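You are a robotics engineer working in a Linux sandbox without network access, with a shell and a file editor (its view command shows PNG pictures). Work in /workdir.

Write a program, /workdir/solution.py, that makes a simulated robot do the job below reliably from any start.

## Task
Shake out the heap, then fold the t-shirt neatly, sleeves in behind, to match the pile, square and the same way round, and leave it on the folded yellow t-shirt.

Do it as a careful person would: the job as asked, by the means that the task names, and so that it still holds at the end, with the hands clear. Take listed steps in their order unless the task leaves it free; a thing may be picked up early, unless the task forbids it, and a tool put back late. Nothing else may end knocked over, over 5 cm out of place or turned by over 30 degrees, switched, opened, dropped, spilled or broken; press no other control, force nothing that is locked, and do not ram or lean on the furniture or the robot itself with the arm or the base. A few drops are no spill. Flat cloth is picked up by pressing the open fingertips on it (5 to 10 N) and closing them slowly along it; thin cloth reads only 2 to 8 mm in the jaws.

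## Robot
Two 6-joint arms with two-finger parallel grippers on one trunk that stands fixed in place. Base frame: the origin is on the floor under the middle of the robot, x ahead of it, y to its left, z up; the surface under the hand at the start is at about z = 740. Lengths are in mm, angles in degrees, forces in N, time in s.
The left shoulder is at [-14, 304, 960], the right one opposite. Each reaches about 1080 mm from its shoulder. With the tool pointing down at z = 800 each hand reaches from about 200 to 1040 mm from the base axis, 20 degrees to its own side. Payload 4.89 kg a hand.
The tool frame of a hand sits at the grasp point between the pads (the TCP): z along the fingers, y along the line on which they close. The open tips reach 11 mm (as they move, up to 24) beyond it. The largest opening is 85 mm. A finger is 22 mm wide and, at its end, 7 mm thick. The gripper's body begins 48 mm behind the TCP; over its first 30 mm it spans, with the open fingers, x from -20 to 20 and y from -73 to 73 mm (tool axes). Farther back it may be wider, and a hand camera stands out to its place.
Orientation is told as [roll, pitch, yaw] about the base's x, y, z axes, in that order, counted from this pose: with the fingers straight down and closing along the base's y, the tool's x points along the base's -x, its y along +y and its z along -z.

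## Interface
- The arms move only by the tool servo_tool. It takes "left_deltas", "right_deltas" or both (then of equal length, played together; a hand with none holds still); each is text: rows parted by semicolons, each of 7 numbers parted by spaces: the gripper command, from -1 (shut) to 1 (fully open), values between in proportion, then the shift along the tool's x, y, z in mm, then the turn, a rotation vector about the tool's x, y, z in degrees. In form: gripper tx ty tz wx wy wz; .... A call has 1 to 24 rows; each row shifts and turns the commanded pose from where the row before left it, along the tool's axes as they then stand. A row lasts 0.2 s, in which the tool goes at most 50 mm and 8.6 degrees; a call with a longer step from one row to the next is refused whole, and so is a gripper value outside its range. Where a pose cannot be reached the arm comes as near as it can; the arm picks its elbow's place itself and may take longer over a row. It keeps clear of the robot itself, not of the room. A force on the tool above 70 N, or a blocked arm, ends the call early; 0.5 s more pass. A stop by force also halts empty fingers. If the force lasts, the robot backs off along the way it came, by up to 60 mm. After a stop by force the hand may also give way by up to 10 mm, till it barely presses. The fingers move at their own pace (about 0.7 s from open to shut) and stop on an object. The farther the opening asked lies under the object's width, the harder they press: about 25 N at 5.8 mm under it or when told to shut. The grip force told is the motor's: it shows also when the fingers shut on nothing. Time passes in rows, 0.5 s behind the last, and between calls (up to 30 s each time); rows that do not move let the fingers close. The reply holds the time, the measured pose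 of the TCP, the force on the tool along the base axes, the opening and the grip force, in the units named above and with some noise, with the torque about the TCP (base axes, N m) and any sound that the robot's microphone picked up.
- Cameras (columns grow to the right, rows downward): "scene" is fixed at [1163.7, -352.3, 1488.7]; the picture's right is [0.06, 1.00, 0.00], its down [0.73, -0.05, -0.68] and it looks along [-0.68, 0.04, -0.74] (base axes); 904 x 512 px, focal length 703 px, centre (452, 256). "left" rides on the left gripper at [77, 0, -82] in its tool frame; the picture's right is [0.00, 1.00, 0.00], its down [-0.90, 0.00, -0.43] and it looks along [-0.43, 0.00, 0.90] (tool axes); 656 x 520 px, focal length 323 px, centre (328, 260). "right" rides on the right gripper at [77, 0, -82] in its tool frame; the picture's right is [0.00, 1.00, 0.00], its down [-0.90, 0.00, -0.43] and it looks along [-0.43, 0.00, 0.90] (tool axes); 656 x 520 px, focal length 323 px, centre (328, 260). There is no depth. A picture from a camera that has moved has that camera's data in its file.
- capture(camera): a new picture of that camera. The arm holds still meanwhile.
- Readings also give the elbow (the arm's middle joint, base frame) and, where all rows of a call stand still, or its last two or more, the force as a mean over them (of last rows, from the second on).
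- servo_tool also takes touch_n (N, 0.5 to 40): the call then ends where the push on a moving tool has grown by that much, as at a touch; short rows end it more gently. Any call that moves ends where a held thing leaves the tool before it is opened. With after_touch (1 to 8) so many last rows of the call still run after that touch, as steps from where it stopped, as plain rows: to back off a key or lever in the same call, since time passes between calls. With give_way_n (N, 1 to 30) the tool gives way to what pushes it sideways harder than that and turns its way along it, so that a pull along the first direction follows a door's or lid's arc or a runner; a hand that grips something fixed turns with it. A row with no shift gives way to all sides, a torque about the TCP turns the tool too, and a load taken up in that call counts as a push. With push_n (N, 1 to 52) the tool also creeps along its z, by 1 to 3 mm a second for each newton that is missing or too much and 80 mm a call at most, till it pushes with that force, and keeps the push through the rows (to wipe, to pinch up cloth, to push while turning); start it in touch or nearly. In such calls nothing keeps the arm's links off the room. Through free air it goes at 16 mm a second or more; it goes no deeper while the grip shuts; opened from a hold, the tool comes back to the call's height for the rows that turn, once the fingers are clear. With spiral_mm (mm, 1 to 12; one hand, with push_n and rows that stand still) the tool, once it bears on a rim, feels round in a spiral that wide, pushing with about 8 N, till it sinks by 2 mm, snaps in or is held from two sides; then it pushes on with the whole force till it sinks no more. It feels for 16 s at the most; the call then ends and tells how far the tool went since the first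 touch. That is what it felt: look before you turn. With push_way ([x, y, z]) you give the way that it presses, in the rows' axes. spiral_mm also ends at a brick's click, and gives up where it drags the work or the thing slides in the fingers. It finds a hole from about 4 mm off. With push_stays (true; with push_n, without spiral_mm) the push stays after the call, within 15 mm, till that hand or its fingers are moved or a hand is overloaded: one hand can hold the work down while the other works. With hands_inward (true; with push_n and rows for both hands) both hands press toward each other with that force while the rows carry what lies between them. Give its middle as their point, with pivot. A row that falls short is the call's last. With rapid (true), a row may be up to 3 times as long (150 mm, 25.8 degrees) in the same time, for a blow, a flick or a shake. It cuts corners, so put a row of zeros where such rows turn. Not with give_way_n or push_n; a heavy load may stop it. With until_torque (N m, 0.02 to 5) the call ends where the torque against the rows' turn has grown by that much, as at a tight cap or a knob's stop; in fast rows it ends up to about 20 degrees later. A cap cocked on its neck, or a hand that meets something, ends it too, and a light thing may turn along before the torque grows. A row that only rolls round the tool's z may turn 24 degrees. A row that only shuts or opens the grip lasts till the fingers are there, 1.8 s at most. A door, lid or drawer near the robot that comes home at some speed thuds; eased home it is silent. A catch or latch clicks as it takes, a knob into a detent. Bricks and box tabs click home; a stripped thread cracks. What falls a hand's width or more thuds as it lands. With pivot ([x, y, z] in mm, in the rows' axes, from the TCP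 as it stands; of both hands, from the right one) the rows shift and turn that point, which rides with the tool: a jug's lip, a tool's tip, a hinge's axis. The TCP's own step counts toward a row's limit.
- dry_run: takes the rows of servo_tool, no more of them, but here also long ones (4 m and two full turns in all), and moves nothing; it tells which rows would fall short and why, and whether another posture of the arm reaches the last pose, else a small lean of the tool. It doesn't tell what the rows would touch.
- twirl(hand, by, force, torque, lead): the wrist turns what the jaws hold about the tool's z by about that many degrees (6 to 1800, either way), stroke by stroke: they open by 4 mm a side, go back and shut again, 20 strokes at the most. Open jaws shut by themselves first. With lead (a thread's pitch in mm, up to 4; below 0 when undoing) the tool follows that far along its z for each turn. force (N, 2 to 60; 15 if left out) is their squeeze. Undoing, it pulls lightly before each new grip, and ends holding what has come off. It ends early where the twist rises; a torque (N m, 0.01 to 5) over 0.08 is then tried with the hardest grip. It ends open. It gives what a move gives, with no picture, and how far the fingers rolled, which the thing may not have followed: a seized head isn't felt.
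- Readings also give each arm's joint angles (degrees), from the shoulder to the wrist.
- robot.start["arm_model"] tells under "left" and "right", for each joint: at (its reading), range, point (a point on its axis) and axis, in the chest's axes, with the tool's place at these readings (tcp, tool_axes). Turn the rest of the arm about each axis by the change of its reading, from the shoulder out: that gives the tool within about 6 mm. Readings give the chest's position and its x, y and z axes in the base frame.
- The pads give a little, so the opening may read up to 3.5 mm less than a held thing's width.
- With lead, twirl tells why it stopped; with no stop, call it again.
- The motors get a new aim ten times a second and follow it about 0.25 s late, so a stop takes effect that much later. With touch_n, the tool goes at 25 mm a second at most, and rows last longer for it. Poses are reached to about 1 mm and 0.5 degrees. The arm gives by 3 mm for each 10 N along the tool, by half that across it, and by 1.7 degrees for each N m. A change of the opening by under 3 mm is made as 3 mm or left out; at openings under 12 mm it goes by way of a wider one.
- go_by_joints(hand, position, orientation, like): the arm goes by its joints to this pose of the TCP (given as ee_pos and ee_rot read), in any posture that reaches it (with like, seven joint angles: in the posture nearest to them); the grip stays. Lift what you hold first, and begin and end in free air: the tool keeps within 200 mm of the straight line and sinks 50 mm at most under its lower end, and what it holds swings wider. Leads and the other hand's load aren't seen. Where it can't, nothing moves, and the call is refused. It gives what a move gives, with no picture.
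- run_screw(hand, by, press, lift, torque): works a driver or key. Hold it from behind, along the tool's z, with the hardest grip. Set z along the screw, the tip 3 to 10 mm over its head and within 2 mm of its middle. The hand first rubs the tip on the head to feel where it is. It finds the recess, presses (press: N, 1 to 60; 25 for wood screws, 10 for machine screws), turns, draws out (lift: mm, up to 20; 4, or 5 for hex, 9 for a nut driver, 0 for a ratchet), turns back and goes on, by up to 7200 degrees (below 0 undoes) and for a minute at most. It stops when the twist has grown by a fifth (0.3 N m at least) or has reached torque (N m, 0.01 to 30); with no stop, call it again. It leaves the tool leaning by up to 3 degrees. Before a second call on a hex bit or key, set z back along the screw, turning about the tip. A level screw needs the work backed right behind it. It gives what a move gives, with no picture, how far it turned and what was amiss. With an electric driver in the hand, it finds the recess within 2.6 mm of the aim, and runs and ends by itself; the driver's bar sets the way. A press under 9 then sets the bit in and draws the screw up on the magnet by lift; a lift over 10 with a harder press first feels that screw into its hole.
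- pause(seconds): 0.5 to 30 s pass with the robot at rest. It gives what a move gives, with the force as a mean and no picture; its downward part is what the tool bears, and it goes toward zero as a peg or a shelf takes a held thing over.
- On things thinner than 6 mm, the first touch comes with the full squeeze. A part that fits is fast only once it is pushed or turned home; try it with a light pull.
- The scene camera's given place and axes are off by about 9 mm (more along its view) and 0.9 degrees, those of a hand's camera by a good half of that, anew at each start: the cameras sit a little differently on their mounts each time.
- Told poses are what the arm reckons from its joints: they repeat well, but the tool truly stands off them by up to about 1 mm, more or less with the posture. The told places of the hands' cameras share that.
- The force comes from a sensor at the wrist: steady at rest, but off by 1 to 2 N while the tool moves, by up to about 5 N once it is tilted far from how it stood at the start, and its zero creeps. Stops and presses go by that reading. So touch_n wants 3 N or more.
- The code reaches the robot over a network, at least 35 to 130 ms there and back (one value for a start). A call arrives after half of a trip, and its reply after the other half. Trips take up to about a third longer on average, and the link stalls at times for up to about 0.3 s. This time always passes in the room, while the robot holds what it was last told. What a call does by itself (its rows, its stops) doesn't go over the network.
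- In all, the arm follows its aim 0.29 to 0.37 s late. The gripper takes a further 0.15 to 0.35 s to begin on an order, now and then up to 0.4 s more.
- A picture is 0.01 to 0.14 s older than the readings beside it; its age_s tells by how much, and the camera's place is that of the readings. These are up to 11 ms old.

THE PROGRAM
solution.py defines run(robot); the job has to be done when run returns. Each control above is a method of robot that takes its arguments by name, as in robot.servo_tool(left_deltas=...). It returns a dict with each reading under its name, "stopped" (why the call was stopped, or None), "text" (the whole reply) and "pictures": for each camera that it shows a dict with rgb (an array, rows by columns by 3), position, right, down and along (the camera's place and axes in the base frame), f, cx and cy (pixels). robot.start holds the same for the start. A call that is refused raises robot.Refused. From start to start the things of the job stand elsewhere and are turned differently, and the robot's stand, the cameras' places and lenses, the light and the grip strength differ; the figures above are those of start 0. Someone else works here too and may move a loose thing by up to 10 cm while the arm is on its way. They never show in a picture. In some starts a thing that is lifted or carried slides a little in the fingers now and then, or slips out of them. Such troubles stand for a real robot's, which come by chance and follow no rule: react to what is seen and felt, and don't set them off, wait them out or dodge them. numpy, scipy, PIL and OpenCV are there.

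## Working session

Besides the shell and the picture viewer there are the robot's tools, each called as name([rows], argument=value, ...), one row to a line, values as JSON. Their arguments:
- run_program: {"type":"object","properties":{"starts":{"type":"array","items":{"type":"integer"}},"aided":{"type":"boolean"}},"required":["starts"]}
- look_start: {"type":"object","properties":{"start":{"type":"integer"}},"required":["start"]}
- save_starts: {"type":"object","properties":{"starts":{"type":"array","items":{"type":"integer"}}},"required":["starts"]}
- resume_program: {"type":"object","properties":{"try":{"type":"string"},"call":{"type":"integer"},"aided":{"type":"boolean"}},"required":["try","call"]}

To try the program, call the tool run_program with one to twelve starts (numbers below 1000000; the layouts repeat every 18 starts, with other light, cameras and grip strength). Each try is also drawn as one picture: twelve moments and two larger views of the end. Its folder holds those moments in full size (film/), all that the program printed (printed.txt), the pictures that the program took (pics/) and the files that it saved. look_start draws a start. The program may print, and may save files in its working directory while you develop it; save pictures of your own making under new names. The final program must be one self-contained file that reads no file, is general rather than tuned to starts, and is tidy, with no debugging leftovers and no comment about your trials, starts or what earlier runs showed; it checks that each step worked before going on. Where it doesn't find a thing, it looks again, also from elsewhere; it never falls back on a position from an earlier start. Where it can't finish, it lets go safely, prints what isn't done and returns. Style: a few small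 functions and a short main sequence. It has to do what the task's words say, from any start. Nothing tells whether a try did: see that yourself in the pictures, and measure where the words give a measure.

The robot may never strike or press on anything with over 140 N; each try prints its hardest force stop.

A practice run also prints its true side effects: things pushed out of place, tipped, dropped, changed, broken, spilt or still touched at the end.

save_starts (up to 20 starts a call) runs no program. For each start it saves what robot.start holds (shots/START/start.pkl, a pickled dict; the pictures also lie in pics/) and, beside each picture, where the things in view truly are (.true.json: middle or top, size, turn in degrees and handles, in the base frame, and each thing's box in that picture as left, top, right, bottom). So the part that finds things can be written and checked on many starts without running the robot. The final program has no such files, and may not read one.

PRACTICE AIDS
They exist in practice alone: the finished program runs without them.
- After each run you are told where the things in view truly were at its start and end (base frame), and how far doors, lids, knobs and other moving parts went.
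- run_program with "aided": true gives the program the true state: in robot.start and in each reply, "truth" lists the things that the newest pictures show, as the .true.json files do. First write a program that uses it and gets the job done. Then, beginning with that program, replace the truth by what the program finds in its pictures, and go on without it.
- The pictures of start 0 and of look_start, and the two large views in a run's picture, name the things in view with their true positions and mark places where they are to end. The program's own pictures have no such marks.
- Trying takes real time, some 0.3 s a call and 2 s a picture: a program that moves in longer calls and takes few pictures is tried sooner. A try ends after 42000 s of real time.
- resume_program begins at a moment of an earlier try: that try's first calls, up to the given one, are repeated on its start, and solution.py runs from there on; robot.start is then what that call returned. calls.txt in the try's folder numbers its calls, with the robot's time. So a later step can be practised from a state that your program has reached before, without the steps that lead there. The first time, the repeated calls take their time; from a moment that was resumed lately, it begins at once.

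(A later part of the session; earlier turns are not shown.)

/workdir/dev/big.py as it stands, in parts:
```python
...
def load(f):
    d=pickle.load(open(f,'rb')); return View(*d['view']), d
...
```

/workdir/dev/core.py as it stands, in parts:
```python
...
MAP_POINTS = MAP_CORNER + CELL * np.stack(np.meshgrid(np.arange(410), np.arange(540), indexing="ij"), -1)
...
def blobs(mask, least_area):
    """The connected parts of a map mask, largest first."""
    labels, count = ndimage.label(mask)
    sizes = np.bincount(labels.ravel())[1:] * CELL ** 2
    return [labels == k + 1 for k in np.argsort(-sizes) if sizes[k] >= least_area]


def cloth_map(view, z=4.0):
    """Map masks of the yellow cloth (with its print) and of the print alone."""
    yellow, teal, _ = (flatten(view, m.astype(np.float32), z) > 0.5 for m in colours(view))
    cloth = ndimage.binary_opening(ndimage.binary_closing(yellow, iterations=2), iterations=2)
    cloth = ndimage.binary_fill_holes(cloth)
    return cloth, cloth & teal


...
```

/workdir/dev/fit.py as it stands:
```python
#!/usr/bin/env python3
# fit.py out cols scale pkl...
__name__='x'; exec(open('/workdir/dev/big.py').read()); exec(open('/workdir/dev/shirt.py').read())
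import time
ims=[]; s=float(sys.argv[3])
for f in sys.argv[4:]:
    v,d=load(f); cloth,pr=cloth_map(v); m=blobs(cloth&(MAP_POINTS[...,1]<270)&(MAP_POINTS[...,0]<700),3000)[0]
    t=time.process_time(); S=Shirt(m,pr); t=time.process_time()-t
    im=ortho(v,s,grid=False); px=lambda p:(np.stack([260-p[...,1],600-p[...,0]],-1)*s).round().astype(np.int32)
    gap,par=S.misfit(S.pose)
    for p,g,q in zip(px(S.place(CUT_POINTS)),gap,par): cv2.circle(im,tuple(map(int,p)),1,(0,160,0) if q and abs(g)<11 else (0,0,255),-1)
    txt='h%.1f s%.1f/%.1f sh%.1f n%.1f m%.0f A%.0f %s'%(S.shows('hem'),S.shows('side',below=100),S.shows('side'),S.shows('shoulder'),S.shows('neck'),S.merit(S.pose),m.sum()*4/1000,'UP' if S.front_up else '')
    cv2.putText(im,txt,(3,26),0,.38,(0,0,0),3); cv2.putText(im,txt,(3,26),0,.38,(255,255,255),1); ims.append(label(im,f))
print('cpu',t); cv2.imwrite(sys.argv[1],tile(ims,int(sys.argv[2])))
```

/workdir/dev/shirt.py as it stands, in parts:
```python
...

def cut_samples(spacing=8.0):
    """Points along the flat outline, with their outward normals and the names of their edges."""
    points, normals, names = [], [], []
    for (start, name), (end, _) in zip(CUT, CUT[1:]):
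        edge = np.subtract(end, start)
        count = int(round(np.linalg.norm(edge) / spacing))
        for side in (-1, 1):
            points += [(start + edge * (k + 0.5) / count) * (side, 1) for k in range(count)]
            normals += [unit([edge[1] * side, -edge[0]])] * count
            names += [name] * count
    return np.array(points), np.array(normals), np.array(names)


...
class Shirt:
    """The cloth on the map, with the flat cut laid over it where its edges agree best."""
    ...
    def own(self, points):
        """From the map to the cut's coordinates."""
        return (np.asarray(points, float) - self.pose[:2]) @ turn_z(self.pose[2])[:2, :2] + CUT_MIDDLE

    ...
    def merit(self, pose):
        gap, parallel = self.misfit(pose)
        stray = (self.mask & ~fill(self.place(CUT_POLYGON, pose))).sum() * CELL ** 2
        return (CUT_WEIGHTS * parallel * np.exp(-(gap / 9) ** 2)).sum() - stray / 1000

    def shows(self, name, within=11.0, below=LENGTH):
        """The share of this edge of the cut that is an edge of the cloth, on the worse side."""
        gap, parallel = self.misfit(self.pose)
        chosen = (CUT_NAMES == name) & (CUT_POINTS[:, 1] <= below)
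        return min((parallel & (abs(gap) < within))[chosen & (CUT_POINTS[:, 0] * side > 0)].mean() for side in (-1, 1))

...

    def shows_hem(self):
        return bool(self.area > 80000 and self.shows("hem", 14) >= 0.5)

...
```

View /workdir/dev/m0.png

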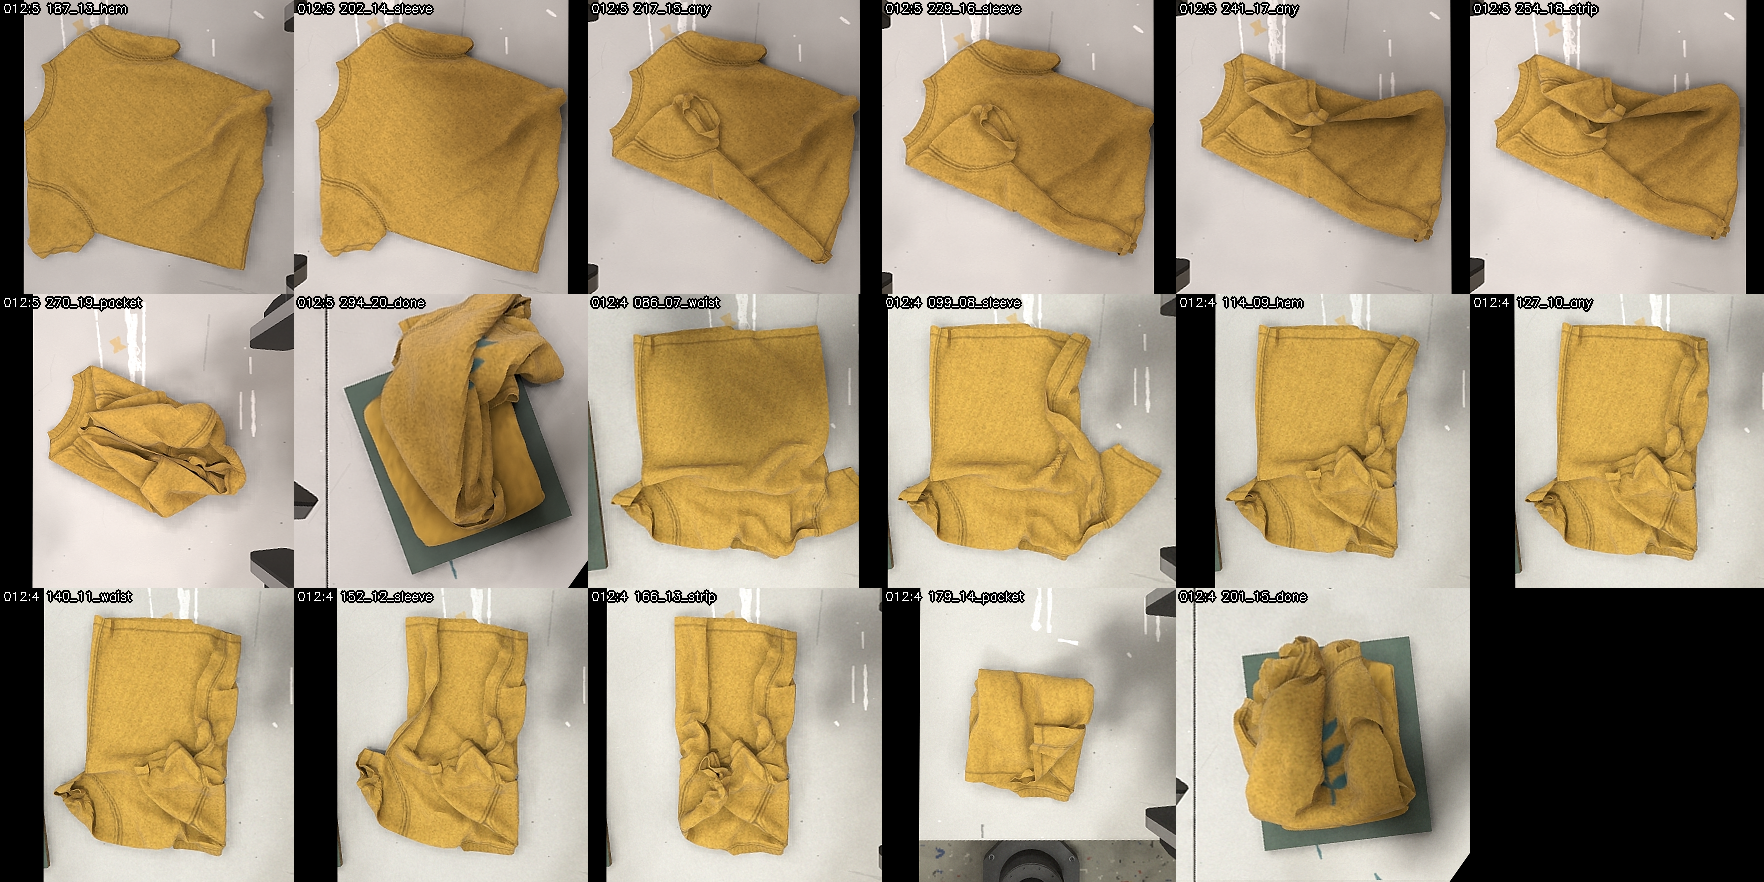

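View /workdir/dev/m1.png

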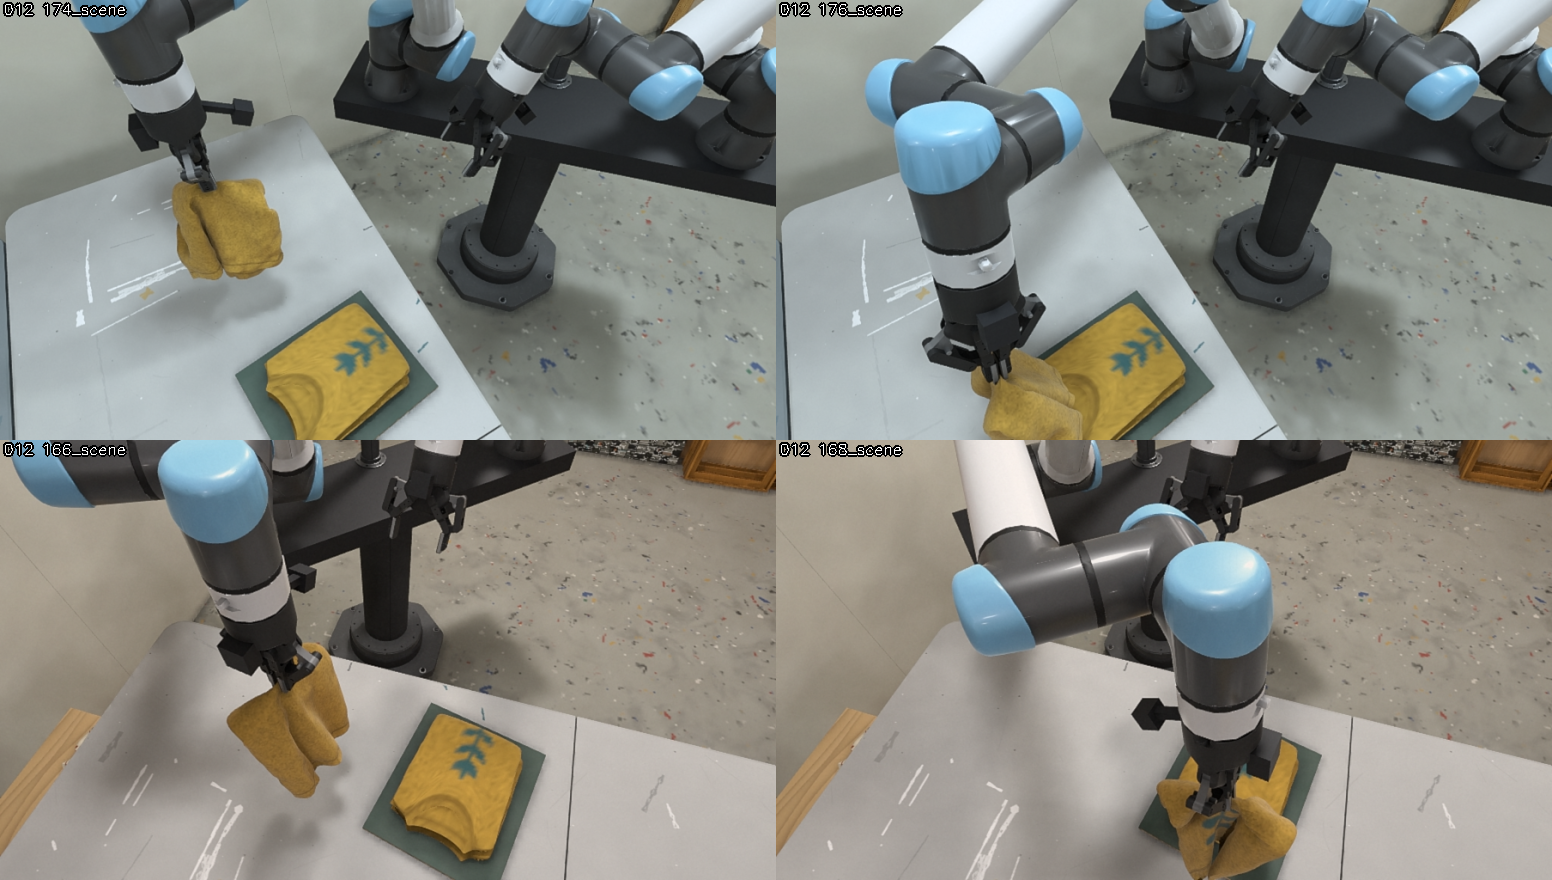

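```bash
cd /workdir; python3 - <<'E'
__name__='x'; exec(open('/workdir/dev/big.py').read()); exec(open('/workdir/dev/shirt.py').read())
import glob
np.set_printoptions(precision=0,suppress=True)
for f in ['runs/012_start1/k142_11_waist.pkl','runs/012_start3/k165_12_sleeve.pkl','runs/012_start3/k118_08_look.pkl','runs/012_start7/k166_11_look.pkl','runs/012_start5/k187_13_hem.pkl','runs/012_start1/k099_07_look.pkl','runs/012_start1/k072_05_look.pkl','runs/012_start3/k076_05_look.pkl','runs/012_start5/k113_07_look.pkl']:
    v,d=load(f); cl,pr=cloth_map(v); m=blobs(cl&(MAP_POINTS[...,1]<270)&(MAP_POINTS[...,0]<700),3000)[0]; S=Shirt(m,pr); o=S.own(S.edge)
    t=[t for t in d['truth'] if 'printed' in t['name']][0]; L=lambda p:((np.array(p)-d['frame'][0])@d['frame'][1])[...,:2]
    print(f[5:-4],'pose',S.pose,'hemC',L(t['own_corners'][:2]).ravel(),'true own',S.own(L(t['own_corners'])).ravel(),S.own(L(t['neck'])))
    print('   widths',[(vv,o[abs(o[:,1]-vv)<3,0].min().round(),o[abs(o[:,1]-vv)<3,0].max().round()) for vv in (30,100,170,230,270,330,385) if (abs(o[:,1]-vv)<3).any()],'v',[(uu,o[abs(o[:,0]-uu)<3,1].min().round(),o[abs(o[:,0]-uu)<3,1].max().round()) for uu in (-90,-52,0,52,90) if (abs(o[:,0]-uu)<3).any()])
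E
sed -e 's/np.float64//g' /dev/null; grep -A12 "^look .*t=20[56]" runs/012_start0/log.txt | grep -v "STOP stopped in row" | cut -c1-150; grep -E "^(touch|pinched|taut|laid)|TROUBLE|STOP" runs/012_start0/log.txt | grep -v "changed by as much" | tail -6 | cut -c1-170;  grep -E "^(touch|pinched|taut|laid)|TROUBLE|STOP" runs/013_start7/log.txt | grep -v "changed by as much" | head -5 | cut -c1-170; grep -E "^(pinched|over)" runs/012_start{5,3}/log.txt | cut -c1-160 | awk '{print $1,$3,$NF}' | tail -42 | tr '\n' ';'
```

```text
012_start1/k142_11_waist pose [239. -56. 350.] hemC [ 369. -296.   68. -249.] true own [ 171.    8. -134.    0. -187.  339.  188.  321.] [ -4. 423.]
   widths [(30, np.float64(-142.0), np.float64(162.0)), (100, np.float64(-150.0), np.float64(166.0)), (170, np.float64(-154.0), np.float64(167.0)), (230, np.float64(-155.0), np.float64(167.0)), (270, np.float64(-197.0), np.float64(210.0)), (330, np.float64(-205.0), np.float64(207.0)), (385, np.float64(-138.0), np.float64(133.0))] v [(-90, np.float64(1.0), np.float64(404.0)), (-52, np.float64(1.0), np.float64(423.0)), (0, np.float64(1.0), np.float64(414.0)), (52, np.float64(0.0), np.float64(425.0)), (90, np.float64(1.0), np.float64(407.0))]
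012_start3/k165_12_sleeve pose [227. -63. 351.] hemC [ 363. -296.   83. -230.] true own [ 171.   10. -117.   33. -157.  316.  172.  329.] [-12. 415.]
   widths [(30, np.float64(-156.0), np.float64(150.0)), (100, np.float64(-163.0), np.float64(150.0)), (170, np.float64(-165.0), np.float64(151.0)), (230, np.float64(-166.0), np.float64(152.0)), (270, np.float64(-195.0), np.float64(201.0)), (330, np.float64(-204.0), np.float64(199.0)), (385, np.float64(-139.0), np.float64(116.0))] v [(-90, np.float64(9.0), np.float64(405.0)), (-52, np.float64(4.0), np.float64(417.0)), (0, np.float64(1.0), np.float64(413.0)), (52, np.float64(-0.0), np.float64(413.0)), (90, np.float64(-1.0), np.float64(398.0))]
012_start3/k118_08_look pose [240. -62. 349.] hemC [ 385. -298.   99. -245.] true own [ 185.   14. -106.   14. -149.  311.  185.  329.] [  7. 412.]
   widths [(30, np.float64(-144.0), np.float64(170.0)), (100, np.float64(-149.0), np.float64(166.0)), (170, np.float64(-150.0), np.float64(168.0)), (230, np.float64(-151.0), np.float64(169.0)), (270, np.float64(-182.0), np.float64(214.0)), (330, np.float64(-188.0), np.float64(213.0)), (385, np.float64(-116.0), np.float64(128.0))] v [(-90, np.float64(3.0), np.float64(397.0)), (-52, np.float64(4.0), np.float64(418.0)), (0, np.float64(4.0), np.float64(409.0)), (52, np.float64(3.0), np.float64(419.0)), (90, np.float64(2.0), np.float64(403.0))]
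012_start7/k166_11_look pose [214. -85. 350.] hemC [ 353. -308.   88. -217.] true own [ 175.   25. -101.   68. -141.  299.  188.  312.] [ -1. 416.]
   widths [(30, np.float64(-91.0), np.float64(174.0)), (100, np.float64(-150.0), np.float64(168.0)), (170, np.float64(-150.0), np.float64(167.0)), (230, np.float64(-151.0), np.float64(167.0)), (270, np.float64(-174.0), np.float64(203.0)), (330, np.float64(-176.0), np.float64(204.0)), (385, np.float64(-149.0), np.float64(121.0))] v [(-90, np.float64(32.0), np.float64(407.0)), (-52, np.float64(25.0), np.float64(423.0)), (0, np.float64(18.0), np.float64(410.0)), (52, np.float64(20.0), np.float64(421.0)), (90, np.float64(20.0), np.float64(400.0))]
012_start5/k187_13_hem pose [289. -77. 338.] hemC [ 340. -228.   85. -229.] true own [ 103.   98. -134.    3. -229.  328.  100.  277.] [  6. 405.]
   widths [(30, np.float64(-144.0), np.float64(45.0)), (100, np.float64(-152.0), np.float64(150.0)), (170, np.float64(-162.0), np.float64(148.0)), (230, np.float64(-167.0), np.float64(173.0)), (270, np.float64(-213.0), np.float64(170.0)), (330, np.float64(-237.0), np.float64(158.0)), (385, np.float64(-125.0), np.float64(131.0))] v [(-90, np.float64(4.0), np.float64(399.0)), (-52, np.float64(11.0), np.float64(421.0)), (0, np.float64(15.0), np.float64(410.0)), (52, np.float64(34.0), np.float64(428.0)), (90, np.float64(41.0), np.float64(408.0))]
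012_start1/k099_07_look pose [330.  50. 338.] hemC [ 402. -212.  108.  -84.] true own [ 166.    5. -154.   11. -251.  277.  206.  302.] [-24. 211.]
   widths [(30, np.float64(-149.0), np.float64(165.0)), (100, np.float64(-149.0), np.float64(161.0)), (170, np.float64(-150.0), np.float64(154.0)), (230, np.float64(-159.0), np.float64(146.0)), (270, np.float64(-246.0), np.float64(188.0))] v [(-90, np.float64(1.0), np.float64(287.0)), (-52, np.float64(1.0), np.float64(293.0)), (0, np.float64(0.0), np.float64(302.0)), (52, np.float64(-1.0), np.float64(309.0)), (90, np.float64(-1.0), np.float64(312.0))]
012_start1/k072_05_look pose [388.  50. 109.] hemC [645. -18. 414.   1.] true own [-148.   -1.  -55.  211.  212.  378. -219.  315.] [ 16. 411.]
   widths [(30, np.float64(-148.0), np.float64(-115.0)), (100, np.float64(-150.0), np.float64(-40.0)), (170, np.float64(-151.0), np.float64(22.0)), (230, np.float64(-192.0), np.float64(74.0)), (270, np.float64(-212.0), np.float64(111.0)), (330, np.float64(-208.0), np.float64(189.0)), (385, np.float64(-117.0), np.float64(202.0))] v [(-90, np.float64(48.0), np.float64(396.0)), (-52, np.float64(86.0), np.float64(419.0)), (0, np.float64(144.0), np.float64(411.0)), (52, np.float64(203.0), np.float64(423.0)), (90, np.float64(245.0), np.float64(412.0))]
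012_start3/k076_05_look pose [336.  41. 338.] hemC [ 416. -221.  131. -105.] true own [ 172.    7. -135.    8. -243.  308.  228.  278.] [-16. 225.]
   widths [(30, np.float64(-147.0), np.float64(166.0)), (100, np.float64(-150.0), np.float64(164.0)), (170, np.float64(-149.0), np.float64(164.0)), (230, np.float64(-151.0), np.float64(165.0)), (270, np.float64(-219.0), np.float64(229.0))] v [(-90, np.float64(5.0), np.float64(322.0)), (-52, np.float64(1.0), np.float64(316.0)), (0, np.float64(0.0), np.float64(314.0)), (52, np.float64(-1.0), np.float64(312.0)), (90, np.float64(1.0), np.float64(311.0))]
012_start5/k113_07_look pose [338.  74. 127.] hemC [602.  49. 331. -59.] true own [-178.   23. -102.  306.  233.  326. -232.  316.] [  3. 419.]
   widths [(30, np.float64(-173.0), np.float64(-135.0)), (100, np.float64(-148.0), np.float64(-51.0)), (170, np.float64(-150.0), np.float64(34.0)), (230, np.float64(-153.0), np.float64(101.0)), (270, np.float64(-210.0), np.float64(144.0)), (330, np.float64(-220.0), np.float64(240.0)), (385, np.float64(-123.0), np.float64(134.0))] v [(-90, np.float64(67.0), np.float64(403.0)), (-52, np.float64(97.0), np.float64(425.0)), (0, np.float64(140.0), np.float64(416.0)), (52, np.float64(186.0), np.float64(425.0)), (90, np.float64(220.0), np.float64(410.0))]
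look           #101 t=205.9 wall=1913 | l [-130.  200.  262.] F[-0.1  0.8 -0.5] w84.8 | r [ 299. -102.  481.] F[ 0.7 -0.4 -0.4] w84.8
      TRUE hem [[112.0, -129.0, 1.0], [409.0, -211.0, 7.0]] slv [[532.0, 44.0, 6.0], [140.0, 167.0, 23.0]] neck [281.0, 65.0, 10.0] open 0.7 top 33 
touch          #103 t=210.5 wall=1928 | l [-130.  200.  262.] F[-0.3  0.4 -0.3] w84.8 | r [ 120. -119.   23.] F[ 0.6 -0.1  1.4] w44.8
   #104 servo_tool rows 1 took 5.6   
pinched        #104 t=216.1 wall=1987 | l [-130.  200.  262.] F[-0.4  0.3 -0.1] w84.8 | r [ 121. -119.   24.] F[-0.6  0.5 15.7] w4.5
dragged        #109 t=222.2 wall=2018 | l [-130.  200.  260.] F[ 0.1  0.2 -0.2] w84.8 | r [300.  22. 480.] F[-0.3  0.4 -0.4] w85.1
      TRUE hem [[30.0, -132.0, 9.0], [308.0, -233.0, 8.0]] slv [[488.0, -7.0, 6.0], [102.0, 148.0, 26.0]] neck [240.0, 38.0, 8.0] open 0.67 top 35 
touch          #113 t=228.9 wall=2058 | l [  28. -109.   24.] F[1.8 1.4 0.4] w44.8 | r [ 300. -217.   22.] F[ 0.1 -0.2  1.1] w45.4
   #114 servo_tool rows 1 took 5.6   
pinched        #114 t=234.5 wall=2120 | l [  28. -109.   26.] F[2.5 1.8 2.3] w0.0 | r [ 300. -217.   25.] F[1.6 0.  6.3] w4.8
touch          #103 t=210.5 wall=1928 | l [-130.  200.  262.] F[-0.3  0.4 -0.3] w84.8 | r [ 120. -119.   23.] F[ 0.6 -0.1  1.4] w44.8
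pinched        #104 t=216.1 wall=1987 | l [-130.  200.  262.] F[-0.4  0.3 -0.1] w84.8 | r [ 121. -119.   24.] F[-0.6  0.5 15.7] w4.5
touch          #113 t=228.9 wall=2058 | l [  28. -109.   24.] F[1.8 1.4 0.4] w44.8 | r [ 300. -217.   22.] F[ 0.1 -0.2  1.1] w45.4
pinched        #114 t=234.5 wall=2120 | l [  28. -109.   26.] F[2.5 1.8 2.3] w0.0 | r [ 300. -217.   25.] F[1.6 0.  6.3] w4.8
taut 344       #116 t=242.2 wall=2185 | l [ 50. -51. 460.] F[ 2.3  1.6 -0.8] w0.0 | r [ 388. -139.  460.] F[ 0.  -0.3 -1.2] w2.9
laid           #119 t=249.2 wall=2244 | l [146. 185.  36.] F[ 0.1  0.4 -0.1] w0.0 | r [477.  94.  34.] F[ 0.1 -0.1  0.2] w2.9
touch          #8 t=141.4 wall=1105 | l [ 4. 47. 26.] F[-0.7 -2.4  0.5] w45.1 | r [  55. -210.   28.] F[0.2 0.1 1.9] w45.1
pinched        #9 t=147.1 wall=1149 | l [ 5. 47. 27.] F[-0.5 -1.8  3.9] w3.1 | r [  55. -210.   28.] F[-0.   0.3  1.1] w6.0
   #11 servo_tool rows 11 took 2.7 STOP stopped in row 7 (right hand): the held thing left the tool; the commanded pose is now the measured one stopped in row 7 (right ha
taut 310       #11 t=154.0 wall=1203 | l [111. 129. 459.] F[-0.3 -2.3  0. ] w3.1 | r [415.  49. 460.] F[-0.7  0.1 -0.1] w0.0
laid           #14 t=160.9 wall=1253 | l [  44. -190.   35.] F[-0.5 -2.2 -0.5] w3.1 | r [ 343. -269.   35.] F[-0.4 -0.1 -0.2] w0.0
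runs/012_start5/log.txt:pinched t=13.1 w5.2;runs/012_start5/log.txt:pinched t=35.4 w5.2;runs/012_start5/log.txt:pinched t=59.2 w4.3;runs/012_start5/log.txt:pinched t=88.0 w3.2;runs/012_start5/log.txt:pinched t=125.5 w4.1;runs/012_start5/log.txt:pinched t=151.4 w2.9;runs/012_start5/log.txt:pinched t=168.7 w4.9;runs/012_start5/log.txt:pinched t=194.6 w0.0;runs/012_start5/log.txt:over t=197.2 w0.0;runs/012_start5/log.txt:pinched t=209.1 w2.3;runs/012_start5/log.txt:over t=212.4 w2.3;runs/012_start5/log.txt:pinched t=222.9 w3.2;runs/012_start5/log.txt:over t=224.7 w2.9;runs/012_start5/log.txt:pinched t=234.5 w3.2;runs/012_start5/log.txt:over t=237.1 w3.2;runs/012_start5/log.txt:pinched t=247.4 w0.0;runs/012_start5/log.txt:over t=250.0 w0.0;runs/012_start5/log.txt:pinched t=260.8 w2.0;runs/012_start5/log.txt:over t=265.0 w2.0;runs/012_start5/log.txt:pinched t=277.8 w3.5;runs/012_start3/log.txt:pinched t=14.4 w6.2;runs/012_start3/log.txt:pinched t=34.6 w3.9;runs/012_start3/log.txt:pinched t=58.1 w5.9;runs/012_start3/log.txt:pinched t=84.0 w3.1;runs/012_start3/log.txt:pinched t=100.5 w3.5;runs/012_start3/log.txt:pinched t=125.1 w3.9;runs/012_start3/log.txt:pinched t=144.3 w4.3;runs/012_start3/log.txt:pinched t=171.9 w3.9;runs/012_start3/log.txt:over t=174.5 w3.5;runs/012_start3/log.txt:pinched t=183.9 w2.7;runs/012_start3/log.txt:over t=185.6 w2.7;runs/012_start3/log.txt:pinched t=195.6 w3.1;runs/012_start3/log.txt:over t=197.3 w3.1;runs/012_start3/log.txt:pinched t=207.9 w4.3;runs/012_start3/log.txt:over t=210.4 w3.9;runs/012_start3/log.txt:pinched t=224.7 w3.9;runs/012_start3/log.txt:over t=227.2 w3.5;runs/012_start3/log.txt:pinched t=237.4 w3.5;runs/012_start3/log.txt:over t=241.5 w3.1;runs/012_start3/log.txt:pinched t=252.1 w5.9;
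```

```bash
cd /workdir; python3 - <<'E'
s=open('dev/shirt.py').read()
a=s.index("CUT = ["); b=s.index("\n\n\ndef cut_samples")
s=s[:a]+'''CUT = [((0, 0), "hem"), ((155, 0), "side"), ((159, 256), "sleeve"), ((195, 245), "sleeve"), ((243, 325), "arm"),
       ((132, 386), "shoulder"), ((52, 425), "neck"), ((30, 415), "neck"), ((0, 411), None)]
BODY, ARMPIT, LENGTH = 158.0, 256.0, 425.0'''+s[b:]
a=s.index("    def shows_hem")
s=s[:a]+'''    def extent(self, axis, band):
        """The cloth's least and greatest u (axis 0) or v (axis 1) within a band of the other coordinate."""
        own = self.own(self.edge)
        return extent(own, axis, band)

    def shows_hem(self):
        return bool(self.area > 85000 and self.shows("hem", 16) >= 0.4 and self.shows("side", 16) >= 0.3)

    def lies_flat(self):
        return bool(self.area > 118000 and min(self.shows("neck"), self.shows("shoulder")) >= 0.5
                    and np.ptp(self.extent(0, (130, 220))) > 2 * BODY - 25 and np.ptp(self.extent(1, (-25, 25))) > LENGTH - 42)


def extent(points, axis, band, step=10.0):
    """The usual least and greatest coordinate of an outline along one axis, over a band of the other."""
    cuts = [points[abs(points[:, 1 - axis] - c) <= step / 2, axis] for c in np.arange(band[0], band[1] + 1, step)]
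    ends = [(cut.min(), cut.max()) for cut in cuts if len(cut)]
    return np.median(ends, axis=0) if ends else np.zeros(2)
'''
open('dev/shirt.py','w').write(s)
s=open('dev/fit.py').read()
s=s.replace("txt='h%.1f s%.1f/%.1f sh%.1f n%.1f m%.0f A%.0f %s'%(S.shows('hem'),S.shows('side',below=100),S.shows('side'),S.shows('shoulder'),S.shows('neck'),S.merit(S.pose),m.sum()*4/1000,'UP' if S.front_up else '')",
"txt='h%.1f s%.1f sh%.1f n%.1f A%.0f %s'%(S.shows('hem',16),S.shows('side',16),S.shows('shoulder'),S.shows('neck'),m.sum()*4/1000,'U'*S.front_up+'H'*S.shows_hem()+'F'*S.lies_flat())")
s=s.replace("grid=False); px=lambda p:(np.stack([260-p[...,1],600-p[...,0]],-1)*s)","xr=(-30,660),grid=False); px=lambda p:(np.stack([260-p[...,1],660-p[...,0]],-1)*s)")
open('dev/fit.py','w').write(s)
E
python3 dev/fit.py dev/m0.png 8 0.36 $(for s in 0 1 3 4 5 7; do for f in $(ls runs/012_start$s/k*look.pkl | tail -n +2); do t=$(basename $f | cut -c2-4); [ $((10#$t)) -gt 50 ] && echo $f; done; done)
```

```text
cpu 0.1555257799999996
```

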